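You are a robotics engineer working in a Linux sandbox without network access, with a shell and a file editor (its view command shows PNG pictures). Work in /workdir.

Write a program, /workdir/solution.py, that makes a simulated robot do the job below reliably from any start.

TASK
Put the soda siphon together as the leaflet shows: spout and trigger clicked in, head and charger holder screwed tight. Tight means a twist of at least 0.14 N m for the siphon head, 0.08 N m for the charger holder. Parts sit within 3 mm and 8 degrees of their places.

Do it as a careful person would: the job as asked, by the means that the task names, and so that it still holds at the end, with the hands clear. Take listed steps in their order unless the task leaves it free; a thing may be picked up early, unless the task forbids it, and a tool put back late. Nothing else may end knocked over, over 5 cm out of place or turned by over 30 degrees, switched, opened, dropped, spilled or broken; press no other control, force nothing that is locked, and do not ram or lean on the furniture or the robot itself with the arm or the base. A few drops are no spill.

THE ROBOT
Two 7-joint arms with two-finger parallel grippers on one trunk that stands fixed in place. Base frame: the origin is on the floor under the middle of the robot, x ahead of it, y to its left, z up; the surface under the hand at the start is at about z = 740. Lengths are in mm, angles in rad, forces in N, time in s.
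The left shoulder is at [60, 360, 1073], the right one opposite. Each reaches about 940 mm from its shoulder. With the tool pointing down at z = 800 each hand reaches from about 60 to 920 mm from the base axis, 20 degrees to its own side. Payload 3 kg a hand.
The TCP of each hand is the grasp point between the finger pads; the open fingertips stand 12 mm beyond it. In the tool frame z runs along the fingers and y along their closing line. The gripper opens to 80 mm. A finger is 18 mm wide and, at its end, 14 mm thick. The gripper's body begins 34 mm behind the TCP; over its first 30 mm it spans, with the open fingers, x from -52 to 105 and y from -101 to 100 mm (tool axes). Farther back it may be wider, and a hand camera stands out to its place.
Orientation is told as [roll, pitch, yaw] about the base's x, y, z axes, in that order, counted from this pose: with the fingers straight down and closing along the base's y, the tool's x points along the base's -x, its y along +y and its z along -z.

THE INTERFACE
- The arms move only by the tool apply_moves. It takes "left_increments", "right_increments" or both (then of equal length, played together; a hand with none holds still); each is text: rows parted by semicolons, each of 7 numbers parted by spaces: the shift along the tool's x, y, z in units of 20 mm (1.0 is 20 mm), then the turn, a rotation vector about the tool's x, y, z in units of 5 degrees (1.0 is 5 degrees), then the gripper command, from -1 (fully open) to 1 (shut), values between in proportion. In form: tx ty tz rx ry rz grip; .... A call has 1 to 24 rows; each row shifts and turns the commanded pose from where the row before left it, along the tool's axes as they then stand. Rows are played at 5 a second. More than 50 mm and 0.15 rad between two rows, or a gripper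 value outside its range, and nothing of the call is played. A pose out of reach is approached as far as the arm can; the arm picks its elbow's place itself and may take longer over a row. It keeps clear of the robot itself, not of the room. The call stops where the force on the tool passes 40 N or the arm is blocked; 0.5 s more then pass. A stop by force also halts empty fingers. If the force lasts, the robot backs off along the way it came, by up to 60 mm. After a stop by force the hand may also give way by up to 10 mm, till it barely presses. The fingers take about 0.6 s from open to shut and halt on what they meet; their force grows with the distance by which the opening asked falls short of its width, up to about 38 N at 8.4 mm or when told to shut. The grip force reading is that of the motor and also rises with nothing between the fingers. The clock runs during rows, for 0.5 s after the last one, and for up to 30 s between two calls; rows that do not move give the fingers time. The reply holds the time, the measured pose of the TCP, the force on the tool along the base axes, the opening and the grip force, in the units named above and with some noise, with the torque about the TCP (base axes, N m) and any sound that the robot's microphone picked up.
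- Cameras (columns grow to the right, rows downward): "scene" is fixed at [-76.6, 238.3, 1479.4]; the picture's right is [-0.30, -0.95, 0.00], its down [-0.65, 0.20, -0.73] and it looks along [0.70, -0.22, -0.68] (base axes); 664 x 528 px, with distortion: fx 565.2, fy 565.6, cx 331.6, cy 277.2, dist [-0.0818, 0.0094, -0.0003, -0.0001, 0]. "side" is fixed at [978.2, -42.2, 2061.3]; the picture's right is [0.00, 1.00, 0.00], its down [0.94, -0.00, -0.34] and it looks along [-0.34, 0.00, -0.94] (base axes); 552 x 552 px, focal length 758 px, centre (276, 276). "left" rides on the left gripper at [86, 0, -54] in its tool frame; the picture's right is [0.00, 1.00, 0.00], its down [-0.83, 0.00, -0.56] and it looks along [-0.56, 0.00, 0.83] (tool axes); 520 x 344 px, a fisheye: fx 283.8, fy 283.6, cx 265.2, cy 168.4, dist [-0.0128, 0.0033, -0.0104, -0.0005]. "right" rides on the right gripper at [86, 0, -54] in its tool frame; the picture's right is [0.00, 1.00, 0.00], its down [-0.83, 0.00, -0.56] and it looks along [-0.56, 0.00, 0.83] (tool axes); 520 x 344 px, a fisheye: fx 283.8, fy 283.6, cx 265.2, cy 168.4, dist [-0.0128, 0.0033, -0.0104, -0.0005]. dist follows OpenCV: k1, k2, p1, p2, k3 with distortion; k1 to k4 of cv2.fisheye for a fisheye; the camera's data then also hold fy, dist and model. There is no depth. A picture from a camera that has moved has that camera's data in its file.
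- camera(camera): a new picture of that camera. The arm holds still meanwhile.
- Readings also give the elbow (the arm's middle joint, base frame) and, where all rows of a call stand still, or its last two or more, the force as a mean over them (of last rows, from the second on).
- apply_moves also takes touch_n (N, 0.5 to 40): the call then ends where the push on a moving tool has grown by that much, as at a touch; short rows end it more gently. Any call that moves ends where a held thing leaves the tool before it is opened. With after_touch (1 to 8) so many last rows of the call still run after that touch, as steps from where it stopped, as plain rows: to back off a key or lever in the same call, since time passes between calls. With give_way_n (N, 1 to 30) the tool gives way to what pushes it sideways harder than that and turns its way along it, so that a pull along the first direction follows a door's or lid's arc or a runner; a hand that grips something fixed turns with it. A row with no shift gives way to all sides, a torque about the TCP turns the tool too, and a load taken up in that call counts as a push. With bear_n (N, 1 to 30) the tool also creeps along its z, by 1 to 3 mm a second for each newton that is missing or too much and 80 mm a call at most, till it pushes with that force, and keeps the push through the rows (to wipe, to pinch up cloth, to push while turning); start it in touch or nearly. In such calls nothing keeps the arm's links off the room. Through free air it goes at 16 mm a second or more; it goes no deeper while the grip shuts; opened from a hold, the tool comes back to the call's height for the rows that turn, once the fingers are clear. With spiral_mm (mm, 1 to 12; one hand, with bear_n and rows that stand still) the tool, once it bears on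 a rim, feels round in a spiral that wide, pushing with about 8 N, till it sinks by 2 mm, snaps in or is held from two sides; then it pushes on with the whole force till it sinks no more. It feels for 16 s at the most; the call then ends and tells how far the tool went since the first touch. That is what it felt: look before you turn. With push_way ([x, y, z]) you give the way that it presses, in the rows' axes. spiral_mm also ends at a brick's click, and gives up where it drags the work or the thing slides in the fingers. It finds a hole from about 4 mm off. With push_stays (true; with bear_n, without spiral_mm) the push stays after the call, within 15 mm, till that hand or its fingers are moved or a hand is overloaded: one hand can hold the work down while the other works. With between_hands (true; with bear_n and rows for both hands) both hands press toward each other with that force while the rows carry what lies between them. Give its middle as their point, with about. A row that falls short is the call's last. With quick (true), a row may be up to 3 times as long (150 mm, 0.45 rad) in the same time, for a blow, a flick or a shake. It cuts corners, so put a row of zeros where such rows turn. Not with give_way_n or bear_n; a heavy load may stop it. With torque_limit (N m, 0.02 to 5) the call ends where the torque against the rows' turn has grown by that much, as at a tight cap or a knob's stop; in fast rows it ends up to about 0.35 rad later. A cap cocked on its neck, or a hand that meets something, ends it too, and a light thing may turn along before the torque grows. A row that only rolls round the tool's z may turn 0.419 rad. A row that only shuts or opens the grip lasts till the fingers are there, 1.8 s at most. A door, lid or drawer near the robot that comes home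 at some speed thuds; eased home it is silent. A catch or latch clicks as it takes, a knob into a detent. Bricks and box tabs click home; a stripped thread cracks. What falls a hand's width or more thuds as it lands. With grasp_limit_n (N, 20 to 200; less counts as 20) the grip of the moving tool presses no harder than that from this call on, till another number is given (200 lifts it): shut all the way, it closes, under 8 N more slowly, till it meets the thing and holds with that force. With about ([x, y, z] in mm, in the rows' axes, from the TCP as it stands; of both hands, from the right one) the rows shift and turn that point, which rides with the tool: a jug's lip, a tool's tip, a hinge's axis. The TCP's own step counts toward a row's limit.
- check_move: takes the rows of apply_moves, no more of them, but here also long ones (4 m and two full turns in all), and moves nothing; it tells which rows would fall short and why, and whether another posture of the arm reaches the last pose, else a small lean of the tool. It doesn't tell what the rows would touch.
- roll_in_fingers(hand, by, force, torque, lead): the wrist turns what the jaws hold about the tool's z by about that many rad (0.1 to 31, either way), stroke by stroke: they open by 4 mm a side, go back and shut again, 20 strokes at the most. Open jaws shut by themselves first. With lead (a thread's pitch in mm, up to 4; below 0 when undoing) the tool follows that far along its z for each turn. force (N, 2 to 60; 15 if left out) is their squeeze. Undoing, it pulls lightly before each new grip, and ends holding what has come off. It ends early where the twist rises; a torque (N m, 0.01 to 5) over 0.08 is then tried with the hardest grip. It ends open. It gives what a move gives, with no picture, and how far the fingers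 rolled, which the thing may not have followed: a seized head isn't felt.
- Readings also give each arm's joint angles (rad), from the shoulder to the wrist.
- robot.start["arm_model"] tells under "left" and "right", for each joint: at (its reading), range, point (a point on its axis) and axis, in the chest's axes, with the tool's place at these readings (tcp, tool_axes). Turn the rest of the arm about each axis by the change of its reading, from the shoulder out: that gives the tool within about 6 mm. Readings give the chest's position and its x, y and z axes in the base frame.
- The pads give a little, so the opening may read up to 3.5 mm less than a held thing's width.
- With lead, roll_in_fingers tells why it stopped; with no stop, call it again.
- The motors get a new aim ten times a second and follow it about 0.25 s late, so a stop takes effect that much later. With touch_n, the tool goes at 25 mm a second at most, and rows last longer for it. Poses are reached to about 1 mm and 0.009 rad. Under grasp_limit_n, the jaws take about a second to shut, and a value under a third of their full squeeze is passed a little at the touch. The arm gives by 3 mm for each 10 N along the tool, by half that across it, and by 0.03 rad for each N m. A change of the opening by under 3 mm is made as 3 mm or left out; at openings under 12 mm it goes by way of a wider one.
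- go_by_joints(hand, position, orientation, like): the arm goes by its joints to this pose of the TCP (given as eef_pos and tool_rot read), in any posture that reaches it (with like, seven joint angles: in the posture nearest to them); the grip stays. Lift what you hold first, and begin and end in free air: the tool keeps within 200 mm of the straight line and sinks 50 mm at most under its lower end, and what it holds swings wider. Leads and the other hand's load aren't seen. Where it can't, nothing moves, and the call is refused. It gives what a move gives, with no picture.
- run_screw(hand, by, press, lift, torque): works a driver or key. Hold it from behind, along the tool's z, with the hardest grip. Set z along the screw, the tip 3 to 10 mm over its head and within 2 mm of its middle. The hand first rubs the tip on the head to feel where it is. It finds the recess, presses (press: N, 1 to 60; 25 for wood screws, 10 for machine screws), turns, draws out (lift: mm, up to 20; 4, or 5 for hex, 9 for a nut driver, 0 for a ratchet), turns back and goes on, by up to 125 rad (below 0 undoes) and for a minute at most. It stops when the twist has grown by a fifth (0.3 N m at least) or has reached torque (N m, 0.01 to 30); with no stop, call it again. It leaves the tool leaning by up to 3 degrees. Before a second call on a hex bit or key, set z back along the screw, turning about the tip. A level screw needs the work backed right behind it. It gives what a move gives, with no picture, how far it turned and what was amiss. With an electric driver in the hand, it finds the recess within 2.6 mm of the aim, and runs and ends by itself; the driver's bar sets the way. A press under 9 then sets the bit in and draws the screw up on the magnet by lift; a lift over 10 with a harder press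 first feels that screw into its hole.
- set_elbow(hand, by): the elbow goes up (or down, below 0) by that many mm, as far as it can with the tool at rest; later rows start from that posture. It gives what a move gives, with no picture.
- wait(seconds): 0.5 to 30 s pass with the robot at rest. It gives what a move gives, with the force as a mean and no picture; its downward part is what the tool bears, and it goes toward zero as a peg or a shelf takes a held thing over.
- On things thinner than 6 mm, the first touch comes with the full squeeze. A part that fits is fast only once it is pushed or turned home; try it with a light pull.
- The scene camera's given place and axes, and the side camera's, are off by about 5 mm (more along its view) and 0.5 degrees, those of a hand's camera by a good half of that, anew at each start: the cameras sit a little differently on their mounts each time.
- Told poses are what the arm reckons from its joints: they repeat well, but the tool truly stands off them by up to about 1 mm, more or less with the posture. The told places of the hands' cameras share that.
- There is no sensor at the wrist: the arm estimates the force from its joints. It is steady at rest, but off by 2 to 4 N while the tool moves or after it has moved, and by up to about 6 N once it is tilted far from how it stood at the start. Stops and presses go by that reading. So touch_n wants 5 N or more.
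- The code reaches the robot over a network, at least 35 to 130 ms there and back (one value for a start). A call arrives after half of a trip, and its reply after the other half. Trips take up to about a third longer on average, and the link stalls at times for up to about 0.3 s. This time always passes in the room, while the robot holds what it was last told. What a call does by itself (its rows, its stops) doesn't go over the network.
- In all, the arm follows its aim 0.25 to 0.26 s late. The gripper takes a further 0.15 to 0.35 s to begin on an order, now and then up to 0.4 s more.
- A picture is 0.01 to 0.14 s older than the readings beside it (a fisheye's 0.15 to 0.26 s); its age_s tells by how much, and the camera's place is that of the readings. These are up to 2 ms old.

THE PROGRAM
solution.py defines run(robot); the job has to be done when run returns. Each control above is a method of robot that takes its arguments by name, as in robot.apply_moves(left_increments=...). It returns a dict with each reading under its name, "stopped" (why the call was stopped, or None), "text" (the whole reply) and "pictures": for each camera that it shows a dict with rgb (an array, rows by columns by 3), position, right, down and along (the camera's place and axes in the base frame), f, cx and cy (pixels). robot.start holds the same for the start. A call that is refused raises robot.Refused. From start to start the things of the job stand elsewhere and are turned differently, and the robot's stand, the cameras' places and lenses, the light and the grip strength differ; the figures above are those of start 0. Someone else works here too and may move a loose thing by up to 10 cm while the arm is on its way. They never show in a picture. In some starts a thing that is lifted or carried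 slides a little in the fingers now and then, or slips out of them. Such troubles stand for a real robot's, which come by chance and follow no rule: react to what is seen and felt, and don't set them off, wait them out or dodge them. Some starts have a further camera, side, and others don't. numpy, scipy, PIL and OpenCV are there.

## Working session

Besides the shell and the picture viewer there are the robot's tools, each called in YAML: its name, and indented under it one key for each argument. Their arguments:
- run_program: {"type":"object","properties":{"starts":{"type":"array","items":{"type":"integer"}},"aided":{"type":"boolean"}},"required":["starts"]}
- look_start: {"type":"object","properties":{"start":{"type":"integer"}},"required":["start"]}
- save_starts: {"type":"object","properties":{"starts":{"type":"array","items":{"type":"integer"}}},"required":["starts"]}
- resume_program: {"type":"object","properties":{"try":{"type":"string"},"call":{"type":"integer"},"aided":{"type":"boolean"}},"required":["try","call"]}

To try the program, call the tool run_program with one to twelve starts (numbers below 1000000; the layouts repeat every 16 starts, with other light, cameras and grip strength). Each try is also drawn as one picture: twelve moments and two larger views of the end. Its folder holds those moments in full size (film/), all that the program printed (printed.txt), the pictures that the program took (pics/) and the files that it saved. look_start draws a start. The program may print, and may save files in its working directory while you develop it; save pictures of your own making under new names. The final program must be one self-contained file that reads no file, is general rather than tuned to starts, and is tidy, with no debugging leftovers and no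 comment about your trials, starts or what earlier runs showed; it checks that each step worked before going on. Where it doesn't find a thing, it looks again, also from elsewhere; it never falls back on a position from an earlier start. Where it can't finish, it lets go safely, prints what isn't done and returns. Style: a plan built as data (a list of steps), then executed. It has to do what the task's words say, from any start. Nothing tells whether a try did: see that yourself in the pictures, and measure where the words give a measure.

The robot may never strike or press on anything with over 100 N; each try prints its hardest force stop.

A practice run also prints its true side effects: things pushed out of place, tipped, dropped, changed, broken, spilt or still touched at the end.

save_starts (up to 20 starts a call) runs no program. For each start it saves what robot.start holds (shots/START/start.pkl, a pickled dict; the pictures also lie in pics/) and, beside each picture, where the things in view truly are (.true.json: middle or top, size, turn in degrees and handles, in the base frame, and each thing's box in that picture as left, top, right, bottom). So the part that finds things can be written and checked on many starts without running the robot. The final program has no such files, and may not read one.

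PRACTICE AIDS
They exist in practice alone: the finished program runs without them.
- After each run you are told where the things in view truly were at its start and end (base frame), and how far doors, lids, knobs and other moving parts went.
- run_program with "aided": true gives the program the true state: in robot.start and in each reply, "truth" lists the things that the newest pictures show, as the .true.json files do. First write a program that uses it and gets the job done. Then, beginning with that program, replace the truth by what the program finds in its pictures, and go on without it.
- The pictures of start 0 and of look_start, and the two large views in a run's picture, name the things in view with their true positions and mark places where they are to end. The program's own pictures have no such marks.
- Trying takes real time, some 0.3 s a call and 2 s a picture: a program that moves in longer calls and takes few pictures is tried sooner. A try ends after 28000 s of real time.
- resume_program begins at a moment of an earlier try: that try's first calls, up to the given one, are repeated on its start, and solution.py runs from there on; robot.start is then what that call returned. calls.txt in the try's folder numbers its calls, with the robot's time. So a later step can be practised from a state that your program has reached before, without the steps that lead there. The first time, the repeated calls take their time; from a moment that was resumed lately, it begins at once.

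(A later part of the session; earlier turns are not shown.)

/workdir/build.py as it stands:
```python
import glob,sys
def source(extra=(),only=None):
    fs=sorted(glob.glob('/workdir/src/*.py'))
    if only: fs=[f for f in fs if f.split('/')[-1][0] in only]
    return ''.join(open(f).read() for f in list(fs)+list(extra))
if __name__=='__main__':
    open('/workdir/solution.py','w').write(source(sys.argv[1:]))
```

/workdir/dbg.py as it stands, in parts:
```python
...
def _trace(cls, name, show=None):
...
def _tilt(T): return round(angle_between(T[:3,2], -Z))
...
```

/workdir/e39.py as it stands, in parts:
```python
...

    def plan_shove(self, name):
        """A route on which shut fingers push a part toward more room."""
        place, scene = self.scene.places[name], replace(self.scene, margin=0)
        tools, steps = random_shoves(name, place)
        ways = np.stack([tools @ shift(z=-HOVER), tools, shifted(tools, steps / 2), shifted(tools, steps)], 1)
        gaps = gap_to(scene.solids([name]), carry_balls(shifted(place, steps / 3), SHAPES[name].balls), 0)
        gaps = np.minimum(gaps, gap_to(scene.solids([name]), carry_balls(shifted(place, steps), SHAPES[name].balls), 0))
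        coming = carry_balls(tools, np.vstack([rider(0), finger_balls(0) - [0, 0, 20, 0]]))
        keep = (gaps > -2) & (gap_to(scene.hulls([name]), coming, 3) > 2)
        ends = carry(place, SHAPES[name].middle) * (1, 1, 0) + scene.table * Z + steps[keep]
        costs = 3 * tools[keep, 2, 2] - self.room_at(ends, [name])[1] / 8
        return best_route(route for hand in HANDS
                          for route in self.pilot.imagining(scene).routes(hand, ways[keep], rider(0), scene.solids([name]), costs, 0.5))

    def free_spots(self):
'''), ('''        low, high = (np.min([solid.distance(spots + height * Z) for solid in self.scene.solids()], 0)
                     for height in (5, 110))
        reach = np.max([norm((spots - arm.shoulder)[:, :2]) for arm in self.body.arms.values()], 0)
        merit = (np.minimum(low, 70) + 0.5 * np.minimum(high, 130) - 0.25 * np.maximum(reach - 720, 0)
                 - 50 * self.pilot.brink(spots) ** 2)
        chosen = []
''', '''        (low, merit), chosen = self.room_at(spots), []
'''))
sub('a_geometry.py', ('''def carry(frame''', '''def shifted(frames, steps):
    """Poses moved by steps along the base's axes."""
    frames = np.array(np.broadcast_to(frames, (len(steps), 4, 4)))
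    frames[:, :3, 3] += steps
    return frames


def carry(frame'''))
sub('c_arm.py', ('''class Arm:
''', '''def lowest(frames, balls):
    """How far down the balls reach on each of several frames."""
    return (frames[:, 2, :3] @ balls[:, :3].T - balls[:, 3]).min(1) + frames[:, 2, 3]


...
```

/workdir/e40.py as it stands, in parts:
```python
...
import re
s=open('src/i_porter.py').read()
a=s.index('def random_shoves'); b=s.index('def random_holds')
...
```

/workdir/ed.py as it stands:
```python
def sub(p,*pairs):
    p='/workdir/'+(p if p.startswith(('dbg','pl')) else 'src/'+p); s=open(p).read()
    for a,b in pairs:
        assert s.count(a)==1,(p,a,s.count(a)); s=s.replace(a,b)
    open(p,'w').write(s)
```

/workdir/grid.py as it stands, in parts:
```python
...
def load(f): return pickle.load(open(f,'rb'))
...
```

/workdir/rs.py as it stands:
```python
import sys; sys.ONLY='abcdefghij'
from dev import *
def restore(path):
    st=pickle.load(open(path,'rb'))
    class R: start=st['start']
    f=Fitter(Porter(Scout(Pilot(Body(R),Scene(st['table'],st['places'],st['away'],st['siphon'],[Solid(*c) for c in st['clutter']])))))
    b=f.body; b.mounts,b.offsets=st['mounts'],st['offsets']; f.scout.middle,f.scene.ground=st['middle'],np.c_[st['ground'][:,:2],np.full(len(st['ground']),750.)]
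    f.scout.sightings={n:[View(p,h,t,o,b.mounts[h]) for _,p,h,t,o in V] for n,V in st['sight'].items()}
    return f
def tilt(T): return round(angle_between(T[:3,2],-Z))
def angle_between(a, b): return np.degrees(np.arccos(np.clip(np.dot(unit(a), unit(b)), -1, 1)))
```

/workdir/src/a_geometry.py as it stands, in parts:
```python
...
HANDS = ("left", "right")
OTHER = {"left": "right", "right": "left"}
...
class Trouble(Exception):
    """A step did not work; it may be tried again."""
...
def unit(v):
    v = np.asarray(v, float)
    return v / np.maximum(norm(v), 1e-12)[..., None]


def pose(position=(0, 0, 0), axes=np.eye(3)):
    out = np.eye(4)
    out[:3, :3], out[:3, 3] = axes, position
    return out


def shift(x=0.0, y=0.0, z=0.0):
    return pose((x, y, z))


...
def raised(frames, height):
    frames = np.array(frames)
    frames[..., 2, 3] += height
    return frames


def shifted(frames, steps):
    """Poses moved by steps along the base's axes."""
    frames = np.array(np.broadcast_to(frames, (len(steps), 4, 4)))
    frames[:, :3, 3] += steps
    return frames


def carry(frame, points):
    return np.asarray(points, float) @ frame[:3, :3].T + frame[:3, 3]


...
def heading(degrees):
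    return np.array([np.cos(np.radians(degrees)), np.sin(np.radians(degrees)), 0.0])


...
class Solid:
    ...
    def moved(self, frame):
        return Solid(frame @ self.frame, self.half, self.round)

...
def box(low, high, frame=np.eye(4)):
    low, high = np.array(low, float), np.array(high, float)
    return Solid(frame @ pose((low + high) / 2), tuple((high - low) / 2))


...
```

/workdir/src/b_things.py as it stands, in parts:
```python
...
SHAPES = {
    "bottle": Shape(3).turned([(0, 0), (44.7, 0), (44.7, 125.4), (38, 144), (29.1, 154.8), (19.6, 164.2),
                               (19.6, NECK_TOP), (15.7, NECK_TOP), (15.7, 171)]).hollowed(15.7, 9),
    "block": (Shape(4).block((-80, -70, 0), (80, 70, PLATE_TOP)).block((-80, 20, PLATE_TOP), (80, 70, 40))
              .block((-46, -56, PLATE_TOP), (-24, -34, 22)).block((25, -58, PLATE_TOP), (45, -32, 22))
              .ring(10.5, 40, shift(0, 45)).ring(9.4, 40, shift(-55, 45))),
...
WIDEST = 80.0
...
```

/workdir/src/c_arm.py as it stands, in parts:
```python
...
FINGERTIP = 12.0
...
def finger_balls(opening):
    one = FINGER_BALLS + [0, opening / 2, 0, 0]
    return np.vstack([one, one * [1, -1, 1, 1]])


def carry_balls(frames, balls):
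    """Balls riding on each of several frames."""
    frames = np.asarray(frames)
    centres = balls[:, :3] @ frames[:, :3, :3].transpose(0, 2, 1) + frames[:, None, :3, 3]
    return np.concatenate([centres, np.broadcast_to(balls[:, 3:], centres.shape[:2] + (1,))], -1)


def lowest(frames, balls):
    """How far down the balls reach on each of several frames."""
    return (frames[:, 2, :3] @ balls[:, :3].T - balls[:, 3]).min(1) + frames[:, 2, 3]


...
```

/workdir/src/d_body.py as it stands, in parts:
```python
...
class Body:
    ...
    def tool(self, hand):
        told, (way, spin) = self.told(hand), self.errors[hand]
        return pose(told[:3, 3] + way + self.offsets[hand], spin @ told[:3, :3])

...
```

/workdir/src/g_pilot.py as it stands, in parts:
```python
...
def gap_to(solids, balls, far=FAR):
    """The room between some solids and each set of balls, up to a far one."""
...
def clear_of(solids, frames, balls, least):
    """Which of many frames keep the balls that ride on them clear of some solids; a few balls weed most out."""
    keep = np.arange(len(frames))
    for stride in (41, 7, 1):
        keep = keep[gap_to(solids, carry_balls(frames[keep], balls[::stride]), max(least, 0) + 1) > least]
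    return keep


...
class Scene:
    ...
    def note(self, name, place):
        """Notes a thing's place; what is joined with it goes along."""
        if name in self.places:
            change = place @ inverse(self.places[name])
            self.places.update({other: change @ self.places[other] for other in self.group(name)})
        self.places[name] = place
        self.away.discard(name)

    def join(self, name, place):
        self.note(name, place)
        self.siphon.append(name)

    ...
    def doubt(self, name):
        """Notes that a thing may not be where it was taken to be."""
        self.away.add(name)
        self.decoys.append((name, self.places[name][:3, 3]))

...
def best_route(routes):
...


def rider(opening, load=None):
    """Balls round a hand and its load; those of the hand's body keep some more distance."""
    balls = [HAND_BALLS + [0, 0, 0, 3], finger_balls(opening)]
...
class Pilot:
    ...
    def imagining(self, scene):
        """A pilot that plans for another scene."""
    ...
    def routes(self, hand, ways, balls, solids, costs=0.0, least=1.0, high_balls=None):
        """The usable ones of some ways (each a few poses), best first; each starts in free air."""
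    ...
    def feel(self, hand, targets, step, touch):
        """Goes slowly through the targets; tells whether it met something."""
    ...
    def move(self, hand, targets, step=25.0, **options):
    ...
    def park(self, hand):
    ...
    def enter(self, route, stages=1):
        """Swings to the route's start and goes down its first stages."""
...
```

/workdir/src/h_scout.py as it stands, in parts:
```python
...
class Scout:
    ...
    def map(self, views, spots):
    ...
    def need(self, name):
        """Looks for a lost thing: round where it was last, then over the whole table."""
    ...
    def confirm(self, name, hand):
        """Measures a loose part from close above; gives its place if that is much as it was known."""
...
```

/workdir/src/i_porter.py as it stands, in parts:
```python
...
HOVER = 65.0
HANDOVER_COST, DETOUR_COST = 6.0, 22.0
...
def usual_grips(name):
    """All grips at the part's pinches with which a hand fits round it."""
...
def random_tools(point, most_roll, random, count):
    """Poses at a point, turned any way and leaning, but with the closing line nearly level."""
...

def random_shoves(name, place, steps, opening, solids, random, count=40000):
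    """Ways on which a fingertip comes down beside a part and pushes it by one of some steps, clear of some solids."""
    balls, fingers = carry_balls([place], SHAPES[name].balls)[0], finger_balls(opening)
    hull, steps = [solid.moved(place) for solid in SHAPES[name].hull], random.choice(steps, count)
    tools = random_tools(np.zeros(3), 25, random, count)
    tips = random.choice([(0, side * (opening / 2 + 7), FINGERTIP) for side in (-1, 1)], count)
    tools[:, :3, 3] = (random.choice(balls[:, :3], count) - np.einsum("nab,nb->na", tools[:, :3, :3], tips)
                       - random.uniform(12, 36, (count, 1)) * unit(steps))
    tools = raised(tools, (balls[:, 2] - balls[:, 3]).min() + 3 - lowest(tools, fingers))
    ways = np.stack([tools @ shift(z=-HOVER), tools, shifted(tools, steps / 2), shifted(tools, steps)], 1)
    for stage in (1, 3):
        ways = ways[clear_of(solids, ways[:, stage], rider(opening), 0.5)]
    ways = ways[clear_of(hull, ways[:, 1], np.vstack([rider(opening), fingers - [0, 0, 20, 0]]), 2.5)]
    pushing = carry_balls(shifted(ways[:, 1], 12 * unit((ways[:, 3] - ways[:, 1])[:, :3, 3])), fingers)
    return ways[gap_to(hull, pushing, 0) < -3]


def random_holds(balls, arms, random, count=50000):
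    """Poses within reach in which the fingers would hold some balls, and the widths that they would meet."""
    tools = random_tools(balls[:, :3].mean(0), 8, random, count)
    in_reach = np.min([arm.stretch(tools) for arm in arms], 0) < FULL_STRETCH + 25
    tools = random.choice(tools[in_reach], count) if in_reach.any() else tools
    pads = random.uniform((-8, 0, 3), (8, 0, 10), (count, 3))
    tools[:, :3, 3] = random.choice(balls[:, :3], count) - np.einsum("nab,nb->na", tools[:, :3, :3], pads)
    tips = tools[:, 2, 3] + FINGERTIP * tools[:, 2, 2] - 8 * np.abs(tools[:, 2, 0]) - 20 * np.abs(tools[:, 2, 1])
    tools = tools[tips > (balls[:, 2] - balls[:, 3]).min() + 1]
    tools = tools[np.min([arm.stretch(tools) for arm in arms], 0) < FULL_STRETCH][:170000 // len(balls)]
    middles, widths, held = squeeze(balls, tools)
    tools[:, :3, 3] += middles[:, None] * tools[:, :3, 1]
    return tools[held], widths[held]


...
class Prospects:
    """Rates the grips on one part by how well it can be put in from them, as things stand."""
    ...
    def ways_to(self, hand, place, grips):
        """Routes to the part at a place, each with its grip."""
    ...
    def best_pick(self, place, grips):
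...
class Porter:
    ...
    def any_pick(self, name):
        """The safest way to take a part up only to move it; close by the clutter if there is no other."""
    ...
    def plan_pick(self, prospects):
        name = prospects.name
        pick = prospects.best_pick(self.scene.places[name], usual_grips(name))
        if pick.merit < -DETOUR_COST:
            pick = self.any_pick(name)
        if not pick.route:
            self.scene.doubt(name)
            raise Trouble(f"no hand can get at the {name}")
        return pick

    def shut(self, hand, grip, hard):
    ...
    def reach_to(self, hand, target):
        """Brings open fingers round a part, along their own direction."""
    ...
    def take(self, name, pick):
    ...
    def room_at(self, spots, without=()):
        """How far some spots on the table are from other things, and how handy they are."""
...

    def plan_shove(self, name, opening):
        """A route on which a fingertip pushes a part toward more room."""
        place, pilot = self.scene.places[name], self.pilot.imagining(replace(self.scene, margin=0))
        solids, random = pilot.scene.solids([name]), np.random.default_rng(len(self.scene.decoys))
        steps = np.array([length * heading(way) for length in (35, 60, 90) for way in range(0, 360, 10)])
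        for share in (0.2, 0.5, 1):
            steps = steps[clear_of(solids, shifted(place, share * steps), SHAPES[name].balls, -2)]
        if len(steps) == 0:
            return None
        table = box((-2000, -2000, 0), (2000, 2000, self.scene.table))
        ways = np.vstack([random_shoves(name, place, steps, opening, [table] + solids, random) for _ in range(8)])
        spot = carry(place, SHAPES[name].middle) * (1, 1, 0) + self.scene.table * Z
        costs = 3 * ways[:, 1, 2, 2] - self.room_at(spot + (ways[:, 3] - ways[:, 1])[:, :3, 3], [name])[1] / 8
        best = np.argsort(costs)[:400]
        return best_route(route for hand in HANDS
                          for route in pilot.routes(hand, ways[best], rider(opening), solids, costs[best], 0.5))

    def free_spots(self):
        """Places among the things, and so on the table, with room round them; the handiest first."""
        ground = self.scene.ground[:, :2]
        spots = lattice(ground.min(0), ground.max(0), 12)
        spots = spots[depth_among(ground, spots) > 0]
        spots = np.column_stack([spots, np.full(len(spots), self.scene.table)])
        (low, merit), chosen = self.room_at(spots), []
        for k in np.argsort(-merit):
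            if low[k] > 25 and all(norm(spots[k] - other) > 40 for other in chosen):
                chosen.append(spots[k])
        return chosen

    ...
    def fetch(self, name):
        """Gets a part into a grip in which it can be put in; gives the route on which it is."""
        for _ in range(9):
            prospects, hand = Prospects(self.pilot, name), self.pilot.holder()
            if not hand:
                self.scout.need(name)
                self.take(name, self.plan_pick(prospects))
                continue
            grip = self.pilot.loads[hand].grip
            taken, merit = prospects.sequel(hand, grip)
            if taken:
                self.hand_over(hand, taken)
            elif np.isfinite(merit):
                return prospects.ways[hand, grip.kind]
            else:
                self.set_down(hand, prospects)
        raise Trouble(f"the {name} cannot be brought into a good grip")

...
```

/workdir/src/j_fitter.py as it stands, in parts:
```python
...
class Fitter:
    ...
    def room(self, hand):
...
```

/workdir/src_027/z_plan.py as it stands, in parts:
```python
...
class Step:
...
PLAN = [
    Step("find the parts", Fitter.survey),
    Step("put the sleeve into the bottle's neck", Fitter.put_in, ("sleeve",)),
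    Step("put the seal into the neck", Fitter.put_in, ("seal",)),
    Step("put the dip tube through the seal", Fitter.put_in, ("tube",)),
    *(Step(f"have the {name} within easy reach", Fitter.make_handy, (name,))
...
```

```bash
cd /workdir && pkill -f sh1.py; cat > e42.py <<'E'
from ed import sub
s=open('src/i_porter.py').read()
a=s.index('def random_shoves'); b=s.index('def random_holds')
s=s[:a]+'''def random_shoves(name, place, steps, solids, random, count=10000):
    """Poses from which a fingertip of the open hand pushes a part by one of some steps, each with its step."""
    balls, hand, fingers = carry_balls([place], SHAPES[name].balls)[0], rider(WIDEST), finger_balls(WIDEST)
    hull, steps = [solid.moved(place) for solid in SHAPES[name].hull], random.choice(steps, count)
    tools = random_tools(np.zeros(3), 25, random, count)
    tips = random.choice([(0, side * (WIDEST / 2 + 7), FINGERTIP) for side in (-1, 1)], count)
    tools[:, :3, 3] = (random.choice(balls[:, :3], count) - np.einsum("nab,nb->na", tools[:, :3, :3], tips)
                       - random.uniform(12, 36, (count, 1)) * unit(steps))
    tools = raised(tools, (balls[:, 2] - balls[:, 3]).min() + 3 - lowest(tools, fingers))
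    keep = clear_of(solids, tools, hand, 0.5)
    keep = keep[clear_of(solids, shifted(tools[keep], steps[keep]), hand, 0.5)]
    keep = keep[clear_of(hull, tools[keep], np.vstack([hand, fingers - [0, 0, 20, 0]]), 2.5)]
    keep = keep[gap_to(hull, carry_balls(shifted(tools[keep], 12 * unit(steps[keep])), fingers), 0) < -3]
    return zip(tools[keep], steps[keep])


'''+s[b:]
a=s.index('    def plan_shove'); b=s.index('    def free_spots')
s=s[:a]+'''    def plan_shove(self, name):
        """A route on which a fingertip comes down beside a part and pushes it toward more room."""
        place, pilot = self.scene.places[name], self.pilot.imagining(replace(self.scene, margin=0))
        solids, random = pilot.scene.solids([name]), np.random.default_rng(len(self.scene.decoys))
        steps = np.array([length * heading(way) for length in (35, 60, 90) for way in range(0, 360, 10)])
        for share in (0.2, 0.5, 1):
            steps = steps[clear_of(solids, shifted(place, share * steps), SHAPES[name].balls, -2)]
        table = box((-2000, -2000, 0), (2000, 2000, self.scene.table))
        shoves = (shove for _ in range(80 if len(steps) else 0)
                  for shove in random_shoves(name, place, steps, [table] + solids, random))
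        if not (shoves := list(itertools.islice(shoves, 400))):
            return None
        tools, steps = map(np.array, zip(*shoves))
        above = tools @ shift(z=-HOVER)
        ways = np.stack([above, tools, shifted(tools, steps / 2), shifted(tools, steps), shifted(above, steps)], 1)
        spot = carry(place, SHAPES[name].middle) * (1, 1, 0) + self.scene.table * Z
        costs = 3 * tools[:, 2, 2] - self.room_at(spot + steps, [name])[1] / 8
        return best_route(route for hand in HANDS
                          for route in pilot.routes(hand, ways, rider(WIDEST), solids, costs, 0.5))

    def shove(self, name):
        """Pushes a part that no grip gets at out of its corner."""
        if not (route := self.plan_shove(name)):
            self.scene.doubt(name)
            raise Trouble(f"no hand can get at the {name}")
        hand, (above, start, _, end) = route.hand, route.poses[1:5]
        self.pilot.park(OTHER[hand])
        self.body.asked[hand] = WIDEST
        self.pilot.enter(route)
        self.scout.confirm(name, hand)
        self.reach_to(hand, start)
        self.scene.doubt(name)
        self.pilot.feel(hand, [end], 4, 7)
        self.pilot.move(hand, [self.body.tool(hand) @ shift(z=-HOVER), above], 15)

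'''+s[b:]
open('src/i_porter.py','w').write(s)
sub('i_porter.py',('''        name = prospects.name
        pick = prospects.best_pick(self.scene.places[name], usual_grips(name))
        if pick.merit < -DETOUR_COST:
            pick = self.any_pick(name)
        if not pick.route:
            self.scene.doubt(name)
            raise Trouble(f"no hand can get at the {name}")
        return pick
''','''        name = prospects.name
        pick = prospects.best_pick(self.scene.places[name], usual_grips(name))
        return self.any_pick(name) if pick.merit < -DETOUR_COST else pick
'''),('''                self.take(name, self.plan_pick(prospects))
                continue
''','''                if (pick := self.plan_pick(prospects)).route:
                    self.take(name, pick)
                else:
                    self.shove(name)
                continue
'''))
E
python3 e42.py; cat > sh1.py <<'E'
from rs import *
import time
cases=sum([pickle.load(open(p,'rb')) for p in sorted(glob.glob('nopick_*3.pkl'))],[])
for k,(path,name,P) in list(enumerate(cases))[int(sys.argv[1])::2]:
    f=restore(path); out=[]
    for n in range(4):
        f.scene.note(name,P); t=time.time()
        r=f.porter.plan_shove(name)
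        if not r: out.append(f'NOSHOVE {time.time()-t:.0f}s'); break
        st=(r.poses[4]-r.poses[2])[:3,3]; out.append(f'{r.hand[0]} t{tilt(r.poses[2])} {st.round()[:2]} m{r.merit:.0f} {time.time()-t:.0f}s')
        P=pose(st-8*unit(st))@P; f.scene.note(name,P); pr=Prospects(f.pilot,name)
        if any(True for h in HANDS for _ in pr.ways_to(h,P,usual_grips(name))) or bool(f.porter.any_pick(name).route): out.append('OK'); break
    print(k,name,carry(cases[k][2],SHAPES[name].middle).round()[:2],' | '.join(out),flush=True)
E
(timeout 1500 python3 sh1.py 0 > sh_a.txt 2>&1 &) ; (timeout 1500 python3 sh1.py 1 > sh_b.txt 2>&1 &); cat dbg.py x2.py; sleep 500; cat sh_a.txt sh_b.txt
```

```text
# ---- development logging
import pickle, time, traceback, os
np.set_printoptions(precision=1, suppress=True, linewidth=220)
class D:
    n = 0; data = []; f = None; body = None; depth = 0; truth = {}; tag = ''; t0 = 0
_NAMES = {'siphon bottle':'bottle','white filler sleeve':'sleeve','orange seal':'seal','dip tube':'tube','soda charger':'charger','siphon head':'head','steel spout':'spout','red trigger':'trigger','charger holder':'holder','drying block':'block'}
def L(*a):
    if D.f is None: D.f = open('log.txt', 'w')
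    print(*a, file=D.f, flush=True)
def _P(T):
    return f"{T[:3,3]} z{np.round(T[:3,2],2).tolist()} yaw{bearing(T[:3,0]):.1f}"
_call = Body.call
def call(self, control, **a):
    D.n += 1; D.body = self
    try: r = _call(self, control, **a)
    except Refusal as e:
        D.n -= 1; L(D.n, 'REFUSED', str(e)[:400], {k: np.round(v, 2).tolist() for k, v in a.items() if k in ('like', 'position', 'orientation')}); raise
    if control == 'camera':
        D.pic = r
    elif control != 'wait' or a['seconds'] != 0.5:
        hs = [h for h in HANDS if f'{h}_increments' in a or a.get('hand') == h] or HANDS
        opt = {k: v for k, v in a.items() if 'incre' not in k and k not in ('like','position','orientation','hand','push_way')}
        for h in hs:
            rows = a.get(f'{h}_increments', '').count(';') + 1
            L(f"{D.n} t{r['clock']:.0f} {control[:2]}{rows}", ' '.join(f'{k[:5]}={v}' for k, v in opt.items()), h[0], self.tool(h)[:3,3], np.degrees(r[h+'_tool_rot']), 'F', r[h+'_ft_force'], 'Mz', r[h+'_moment'][2], 'op', r[h+'_opening'], 'ff', r[h+'_finger_force'], 'q7', round(r[h+'_joint angles'][6], 2), 'STOP ' + r['stopped'][:130] if r['stopped'] else '')
        known = ('clock','chest','left_','right_','left joints','right joints','stopped in','stops so far')
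        for line in r['text'].split('\n'):
            if line.strip() and not line.startswith(known): L('     |', line[:200])
    for t in r.get('truth') or []:
        n = _NAMES.get(t['name'])
        if n:
            v = (t['centre'], t['yaw'], t['tilt'], t['foot_top_z'])
            if D.truth.get(n) != v: L('     T', n, *v)
            D.truth[n] = v
    return r
Body.call = call
_look = Body.look
def look(self, h):
    v = _look(self, h); v.n = D.n; v.fits = []
    L(D.n, 'look', h[0], 'view', len(D.data))
    D.data.append(dict(hand=h, tag=D.tag, n=D.n, pic=v.picture, tool=v.tool, frame=v.frame, opening=v.opening, truth=D.pic.get('truth'), fits=v.fits))
    return v
Body.look = look
def _trace(cls, name, show=None):
    old = getattr(cls, name)
    def new(self, *a, **k):
        L('>' * (D.depth + 1), name, *[x for x in a if isinstance(x, (str, int))]); D.depth += 1; t = time.process_time()
        try: r = old(self, *a, **k)
        except Trouble as e:
            if not hasattr(e, 'seen'): e.seen = 1; L('!!', name, e)
            raise
        finally: D.depth -= 1
        if show: L('   =', name, show(self, r, *a), f'cpu{time.process_time()-t:.0f}')
        return r
    setattr(cls, name, new)
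def angle_between(a, b): return np.degrees(np.arccos(np.clip(np.dot(unit(a), unit(b)), -1, 1)))
def _tilt(T): return round(angle_between(T[:3,2], -Z))
_trace(Scout, 'survey', lambda s, r: f"table {s.scene.table:.1f} " + ' '.join(f"{n}{carry(p, SHAPES[n].middle)}" for n, p in s.scene.places.items()))
_trace(Scout, 'spot', lambda s, r, n, *a: r and _P(s.scene.places[n]))
_trace(Scout, 'confirm', lambda s, r, *a: _P(r))
_trace(Scout, 'watch', lambda s, r, h, p, t: f"{norm((s.body.tool(OTHER[h]) @ CAMERA_MOUNT)[:3,3] - p):.0f}")
_trace(Porter, 'plan_pick', lambda s, r, p: f"{p.name} {r.route.hand} tilt {_tilt(r.route.poses[-1])} merit {r.route.merit:.1f} {r.merit:.1f} w{r.grip.width} final {r.grip.final} firm {r.grip.firm}")
_trace(Porter, 'any_pick', lambda s, r, n: r.route and f"{n} {r.route.hand} tilt {_tilt(r.route.poses[-1])} merit {r.route.merit:.1f} w{r.grip.width} firm {r.grip.firm} at {carry(r.grip.pose, (0, 0, 8))}")
_trace(Porter, 'plan_drop', lambda s, r, *a: f"{_P(r.poses[-1])} merit {r.merit:.1f}")
_trace(Pilot, 'draw_in', lambda s, r, h: f'{s.body.tool(h)[:3,3]} brink {s.brink(s.body.tool(h)[:3,3]):.2f}')
for _n in ('take', 'hand_over', 'set_down', 'let_go'): _trace(Porter, _n)
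for _n in ('insert', 'press', 'visit', 'snap', 'withdraw', 'recover'): _trace(Fitter, _n)
_trace(Fitter, 'align', lambda s, r, h, p: f"floor {r[1]} tool {_P(r[0])} change {(r[0]-p)[:3,3]} {np.degrees(rotation_between(p, r[0]))}")
_trace(Fitter, 'lower', lambda s, r, *a: r)
_trace(Fitter, 'stroke', lambda s, r, h, n: f"{r} turned {s.turned[n]:.0f}")
_misfit = Fitter.misfit
def misfit(self, n, p):
    r = _misfit(self, n, p); L('   = misfit', n, r); return r
Fitter.misfit = misfit
_SH = {id(s): n for n, s in SHAPES.items()}
_track = track
def track(shape, starts, shifts, views, *a, **k):
    r = _track(shape, starts, shifts, views, *a, **k); n = _SH[id(shape)]
    L(f'   track {n} {r.score:.2f} mid {carry(r.place, shape.middle)} {_P(r.place)} moved {(r.place - starts[0])[:3,3]} {np.degrees(rotation_between(starts[0], r.place))}')
    for v in views: getattr(v, 'fits', []).append((n, r.place))
    return r
_judged = judged
def judged(name, found, views, blockers):
    r = _judged(name, found, views, blockers)
    if len(views) <= 2:
        L(f'   judged {name} {found.score:.2f} {r.score:.2f}')
        if len(views) == 1: getattr(views[0], 'fits', []).append((name, r.place))
    return r
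_carry_out = carry_out
def _state(f):
    sc, b, p, k = f.scene, f.body, f.pilot, f.scout
    return dict(table=sc.table, places=sc.places, away=sc.away, siphon=sc.siphon, clutter=[(c.frame, c.half) for c in sc.clutter], mounts=b.mounts, offsets=b.offsets, errors=b.errors, asked=b.asked,
                loads={h: l and (l.name, vars(l.grip)) for h, l in p.loads.items()}, parked=p.parked, exits=p.exits, middle=k.middle, ground=sc.ground, turned=f.turned,
                sight={n: [(v.n if hasattr(v, 'n') else 0, v.picture, v.hand, v.tool, v.opening) for v in V[:4]] for n, V in k.sightings.items() if n not in sc.siphon}, start={k: v for k, v in b.robot.start.items() if k != 'pictures'})
def carry_out(step, fitter):
    D.tag = step.text; L(f'==== {step.text} (after call {D.n})')
    if step is not PLAN[0]: pickle.dump(_state(fitter), open(f'state{D.n}.pkl', 'wb'))
    r = _carry_out(step, fitter)
    return r
_run = run
def _resumed(robot, path, index):
    st = pickle.load(open(path, 'rb'))
    for k in st['start']:
        if k not in robot.start: robot.start[k] = st['start'][k]
    f = Fitter(Porter(Scout(Pilot(Body(robot), Scene(st['table'], st['places'], st['away'], st['siphon'], [Solid(*c) for c in st['clutter']])))))
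    b = f.body; b.mounts, b.offsets, b.errors, b.asked = st['mounts'], st['offsets'], st['errors'], st['asked']
    f.pilot.loads = {h: l and Load(l[0], Grip(**l[1])) for h, l in st['loads'].items()}; f.pilot.parked = st['parked']; f.pilot.exits = st['exits']
    f.scout.middle, f.scene.ground, f.turned = st['middle'], np.c_[st['ground'][:, :2], np.full(len(st['ground']), 750.)], st['turned']
    f.scout.sightings = {n: [View(p, h, t, o, b.mounts[h]) for _, p, h, t, o in V] for n, V in st['sight'].items()}
    for step in PLAN[index[0]:index[1]]:
        if not carry_out(step, f): break
    carry_out(LAST_STEP, f)
def run(robot):
    t = time.process_time()
    try:
        if 'RESUME' in globals(): _resumed(robot, *RESUME)
        else: _run(robot)
    except Exception:
        L(traceback.format_exc()); print(traceback.format_exc()[-900:])
    finally:
        print(f"calls {D.n} clock {D.body.readings['clock']:.0f} cpu {time.process_time()-t:.0f} views {len(D.data)}")
        pickle.dump(D.data, open('data.pkl', 'wb'))


_run2 = run
def run(robot):
    global RESUME
    RESUME = ('/workdir/runs/024_start32/state515.pkl', (13, 15)) if robot.start['clock'] > 600 else ('/workdir/runs/024_start47/state136.pkl', (3, 4))
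    _run2(robot)
0 seal [ 586. -123.] r t27 [-59. -10.] m6 31s | OK
2 sleeve [515. 447.] l t15 [  6. -34.] m0 45s | l t3 [ 27. -22.] m-1 29s | NOSHOVE 34s
4 spout [598. 427.] l t24 [  0. -35.] m2 76s | OK
6 charger [515. 450.] l t19 [-89.  16.] m3 50s | OK
8 seal [434.  49.] l t52 [ 18. -30.] m3 38s | OK
10 seal [431.  71.] l t35 [ 46. -39.] m9 42s | OK
12 seal [ 432. -150.] r t36 [ 33. -12.] m-0 35s | OK
14 spout [ 549. -109.] NOSHOVE 39s
1 seal [784. -42.] r t17 [  6. -34.] m1 12s | r t21 [-46. -39.] m5 18s | OK
3 seal [ 644. -146.] NOSHOVE 25s
5 sleeve [631.  -4.] NOSHOVE 0s
7 seal [570. -47.] l t22 [-18. -30.] m5 91s | r t56 [  0. -35.] m3 54s | NOSHOVE 37s
9 head [700. -26.] l t23 [-18. -30.] m5 30s | OK
11 seal [351. -37.] l t26 [ 58. -69.] m7 29s | OK
13 seal [505. -68.] NOSHOVE 24s
15 sleeve [509. -19.] l t27 [18. 30.] m4 25s | OK
```

```bash
cd /workdir && pkill -f sh1.py; python3 - <<'E'
from ed import sub
s=open('dbg.py').read()
s=s.replace('''lambda s, r, p: f"{p.name} {r.route.hand}''','''lambda s, r, p: r.route and f"{p.name} {r.route.hand}''')
s=s.replace("for _n in ('take', 'hand_over',","_trace(Porter, 'plan_shove', lambda s, r, n: r and f\"{n} {r.hand} tilt {_tilt(r.poses[2])} from {r.poses[2][:3,3]} step {(r.poses[4]-r.poses[2])[:3,3]} merit {r.merit:.1f}\")\nfor _n in ('shove', 'take', 'hand_over',")
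open('dbg.py','w').write(s)
E
cat > x3.py <<'E'


def _shove(f, name):
    f.scout.need(name); f.porter.shove(name); f.scout.need(name)
PLAN[1:] = [Step('shove ' + n, _shove, (n,)) for n in ('seal', 'charger', 'spout', 'holder', 'sleeve')]
ATTEMPTS = 3
E
python3 build.py dbg.py x3.py
```

```text
(no output)
```

run_program:
  starts: [46,39]
  aided: true

```text
start 46: the program ran to its end; ended at 456 s after 212 calls; force stops 0; side effects: none; picture: runs/028_start46/film.png
truly, at the start (base frame, mm): siphon bottle middle [510.0, 324.0, 830.0], turned 22.0 degrees; white filler sleeve middle [445.0, 192.0, 771.0], turned 163.0 degrees; orange seal middle [649.0, 404.0, 744.0], turned -3.0 degrees; dip tube middle [567.0, 462.0, 839.0], turned -138.0 degrees; soda charger middle [695.0, 436.0, 772.0], turned 109.0 degrees; siphon head middle [437.0, 434.0, 768.0], turned -56.0 degrees; steel spout middle [668.0, 637.0, 746.0], turned 64.0 degrees; red trigger middle [515.0, 512.0, 755.0], turned -117.0 degrees; charger holder middle [271.0, 253.0, 755.0], turned 139.0 degrees; leaflet middle [842.0, 6.0, 873.0], turned 45.0 degrees; drying block middle [578.0, 532.0, 760.0], turned -138.0 degrees
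truly, at the end (base frame, mm): siphon bottle middle [510.0, 324.0, 830.0], turned 22.0 degrees; white filler sleeve middle [433.0, 213.0, 752.0], turned -157.0 degrees; orange seal middle [640.0, 376.0, 744.0], turned 1.0 degrees; dip tube middle [567.0, 462.0, 839.0], turned -138.0 degrees; soda charger middle [668.0, 444.0, 749.0], turned 72.0 degrees; siphon head middle [437.0, 434.0, 768.0], turned -56.0 degrees; steel spout middle [707.0, 611.0, 746.0], turned 62.0 degrees; red trigger middle [515.0, 512.0, 755.0], turned -117.0 degrees; charger holder middle [289.0, 273.0, 755.0], turned 56.0 degrees
Trying to shove holder: the holder lies otherwise than it did
The siphon is put together.
calls 212 clock 456 cpu 239 views 55

start 39: the program ran to its end; ended at 414 s after 222 calls; force stops 0; side effects: sf gas on the floor; picture: runs/028_start39/film.png
truly, at the start (base frame, mm): siphon bottle middle [574.0, -194.0, 830.0], turned -63.0 degrees; white filler sleeve middle [688.0, -222.0, 771.0], turned 32.0 degrees; orange seal middle [461.0, -259.0, 744.0], turned 168.0 degrees; dip tube middle [685.0, -150.0, 839.0], turned -180.0 degrees; soda charger middle [622.0, -23.0, 772.0], turned -1.0 degrees; siphon head middle [341.0, -288.0, 768.0], turned -41.0 degrees; steel spout middle [891.0, -177.0, 746.0], turned -80.0 degrees; red trigger middle [561.0, -64.0, 747.0], turned 37.0 degrees; charger holder middle [367.0, -88.0, 755.0], turned -148.0 degrees
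truly, at the end (base frame, mm): siphon bottle middle [574.0, -194.0, 830.0], turned -63.0 degrees; white filler sleeve middle [688.0, -222.0, 771.0], turned 32.0 degrees; orange seal middle [505.0, -186.0, 744.0], turned 164.0 degrees; dip tube middle [685.0, -150.0, 839.0], turned -180.0 degrees; soda charger middle [-224.0, 721.0, 9.0], turned -139.0 degrees; siphon head middle [341.0, -288.0, 768.0], turned -41.0 degrees; steel spout middle [891.0, -177.0, 746.0], turned -80.0 degrees; red trigger middle [561.0, -64.0, 747.0], turned 37.0 degrees; charger holder middle [367.0, -88.0, 755.0], turned -148.0 degrees
Trying to shove spout: no hand can get at the spout
Trying to shove spout: no hand can get at the spout
Trying to shove spout: no hand can get at the spout
Not done: shove spout; shove holder; shove sleeve
calls 222 clock 414 cpu 208 views 63
```

```bash
cd /workdir; for s in 46 39; do echo == $s; grep -n "====\|!!\|= plan_shove\|STOP\|heard\| T seal\| T charger\| T spout\| T holder\| T sleeve\|touch" runs/028_start$s/log.txt | cut -c1-190 | awk 'NR>5'; done | head -120
```

```text
== 46
12:     T holder [271.0, 253.0, 755.0] 139.0 90 [740.0, 770.0]
82:==== shove seal (after call 65)
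85:   = plan_shove seal left tilt 6 from [641.7 386.6 758.6] step [-17.5 -30.3   0. ] merit 3.7 cpu57
92:71 t119 ap5 touch=10 l [643.3 388.1 777. ] [ -5.1   2.5 -16.3] F [0.8, -0.2, 2.1] Mz 0.07 op 80.0 ff 0.1 q7 -0.45 
93:72 t121 ap7 touch=7 l [640.9 387.2 758.2] [ -5.3   3.  -16.3] F [-0.7, 0.8, 1.3] Mz 0.18 op 80.0 ff 0.0 q7 -0.45 
94:73 t124 ap9 touch=7 l [624.4 355.9 759.2] [ -5.    2.5 -16.3] F [-0.5, 0.0, 0.9] Mz 0.09 op 80.0 ff 0.0 q7 -0.41 
95:     T seal [641.0, 376.0, 744.0] 0.0 0 [740.0, 749.0]
97:     T seal [640.0, 376.0, 744.0] 1.0 0 [740.0, 749.0]
114:==== shove charger (after call 94)
117:   = plan_shove charger left tilt 21 from [736.1 476.8 772.3] step [-34.5   6.1   0. ] merit 6.0 cpu21
123:99 t183 ap5 touch=10 l [737.9 482.6 788.9] [-20.9  -1.5 -22.8] F [-2.8, -0.6, 1.4] Mz 0.25 op 80.0 ff 0.0 q7 -0.83 
124:100 t185 ap6 touch=7 l [735.9 477.3 772.6] [-21.2  -1.  -22.3] F [-0.2, 0.4, 1.3] Mz 0.1 op 80.0 ff 0.0 q7 -0.83 
125:101 t187 ap9 touch=7 l [701.9 483.4 772.3] [-21.1  -1.1 -22.7] F [0.1, 0.1, 1.2] Mz -0.03 op 80.0 ff 0.0 q7 -0.88 
126:     T charger [668.0, 444.0, 749.0] 72.0 90 [736.0, 762.0]
144:==== shove spout (after call 122)
147:   = plan_shove spout left tilt 14 from [705.3 626.3 761.6] step [ 68.9 -57.9   0. ] merit 1.7 cpu21
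153:127 t256 ap5 touch=10 l [704.6 631.  779.1] [   7.7  -11.3 -116.6] F [-0.1, -0.4, 2.6] Mz 0.12 op 80.0 ff 0.0 q7 -2.65 
154:128 t258 ap7 touch=7 l [704.5 625.9 761.6] [   7.7  -11.3 -116.1] F [0.5, 0.2, 1.9] Mz 0.07 op 80.0 ff 0.0 q7 -2.64 
155:129 t262 ap23 touch=7 l [741.6 595.4 760.9] [   7.7  -11.3 -116.1] F [0.9, -1.0, 0.5] Mz -0.13 op 80.0 ff 0.1 q7 -2.57 STOP stopped in row 14 (left hand): the force on the tool changed b
156:     T spout [707.0, 611.0, 746.0] 62.0 90 [737.0, 755.0]
174:==== shove holder (after call 150)
177:   = plan_shove holder right tilt 11 from [309.9 231.3 763.3] step [59.1 10.4  0. ] merit 15.4 cpu12
183:!! confirm the holder lies otherwise than it did
189:   = plan_shove holder right tilt 7 from [291.6 202.2 759.5] step [30.3 17.5  0. ] merit 14.3 cpu11
195:161 t351 ap5 touch=10 r [291.8 204.  777.4] [   5.4   -4.1 -128.6] F [0.0, -0.1, 0.6] Mz 0.1 op 80.0 ff 0.0 q7 -2.74 
197:163 t354 ap7 touch=7 r [290.5 203.  758.6] [   5.5   -4.1 -128.6] F [1.9, 0.1, 1.5] Mz 0.06 op 80.0 ff 0.0 q7 -2.73 
198:164 t356 ap9 touch=7 r [322.4 219.2 760.3] [   5.2   -3.9 -128.2] F [-1.2, -0.2, 0.0] Mz -0.13 op 80.0 ff 0.0 q7 -2.78 
199:     T holder [290.0, 273.0, 755.0] 56.0 90 [737.0, 772.0]
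201:     T holder [289.0, 273.0, 755.0] 56.0 90 [736.0, 773.0]
217:==== shove sleeve (after call 183)
220:   = plan_shove sleeve left tilt 17 from [469.  117.3 767.6] step [-38.6  46.    0. ] merit 13.1 cpu21
226:188 t416 ap5 touch=10 l [466.5 112.6 784.7] [ 13.4 -10.2   9. ] F [0.4, 0.8, 0.2] Mz 0.2 op 80.0 ff 0.0 q7 1.42 
227:189 t418 ap6 touch=7 l [469.1 116.8 767.6] [ 12.9 -10.1   9. ] F [0.9, -0.1, 1.5] Mz 0.27 op 80.0 ff 0.1 q7 1.45 
228:190 t422 ap16 touch=7 l [430.9 162.7 767.5] [ 13.3 -10.2   8.9] F [1.4, -0.2, -0.1] Mz 0.19 op 80.0 ff 0.0 q7 1.52 
229:     T sleeve [433.0, 213.0, 752.0] -157.0 85 [729.0, 776.0]
250:==== take the hands clear (after call 211)
== 39
12:     T holder [367.0, -88.0, 755.0] -148.0 90 [740.0, 770.0]
80:==== shove seal (after call 66)
83:   = plan_shove seal left tilt 18 from [ 464.3 -239.8  761.4] step [ 0. 90.  0.] merit 14.3 cpu28
90:72 t119 ap5 touch=10 l [ 457.9 -240.3  779. ] [  6.9 -17.  -17.7] F [-0.8, 0.1, -0.4] Mz 0.16 op 80.0 ff 0.1 q7 1.15 
91:     T seal [505.0, -186.0, 744.0] 164.0 0 [740.0, 749.0]
93:74 t122 ap7 touch=7 l [ 464.9 -239.9  761.2] [  6.9 -17.3 -17.6] F [-0.5, -0.3, 1.5] Mz 0.2 op 80.0 ff 0.1 q7 1.15 
94:75 t127 ap23 touch=7 l [ 464.2 -150.7  760.7] [  6.9 -17.  -17.7] F [0.1, -1.9, -0.2] Mz 0.06 op 80.0 ff 0.1 q7 1.19 
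113:==== shove charger (after call 97)
116:   = plan_shove charger left tilt 11 from [683.5 -20.  764.9] step [-26.8  22.5   0. ] merit 10.7 cpu10
123:103 t183 ap5 touch=10 l [686.4 -19.  782.5] [-11.1   0.  -61.5] F [0.3, -1.6, 1.5] Mz 0.03 op 80.0 ff 0.1 q7 -0.67 
125:105 t186 ap7 touch=7 l [683.6 -19.6 764.8] [-10.5  -0.2 -61.5] F [0.5, -0.8, 2.1] Mz 0.0 op 80.0 ff 0.1 q7 -0.67 
126:106 t188 ap9 touch=7 l [657.    3.1 764.5] [-10.9  -0.5 -61.4] F [1.9, -0.8, 0.4] Mz -0.11 op 80.0 ff 0.1 q7 -0.7 
127:     | heard: thud, thud, thud
128:     T charger [-119.0, 766.0, 15.0] -141.0 83 [0.0, 31.0]
130:     T charger [-224.0, 721.0, 9.0] -139.0 90 [-3.0, 22.0]
190:==== shove spout (after call 183)
193:   = plan_shove None cpu10
194:!! shove no hand can get at the spout
214:   = plan_shove None cpu9
215:!! shove no hand can get at the spout
235:   = plan_shove None cpu38
236:!! shove no hand can get at the spout
237:==== take the hands clear (after call 221)
```

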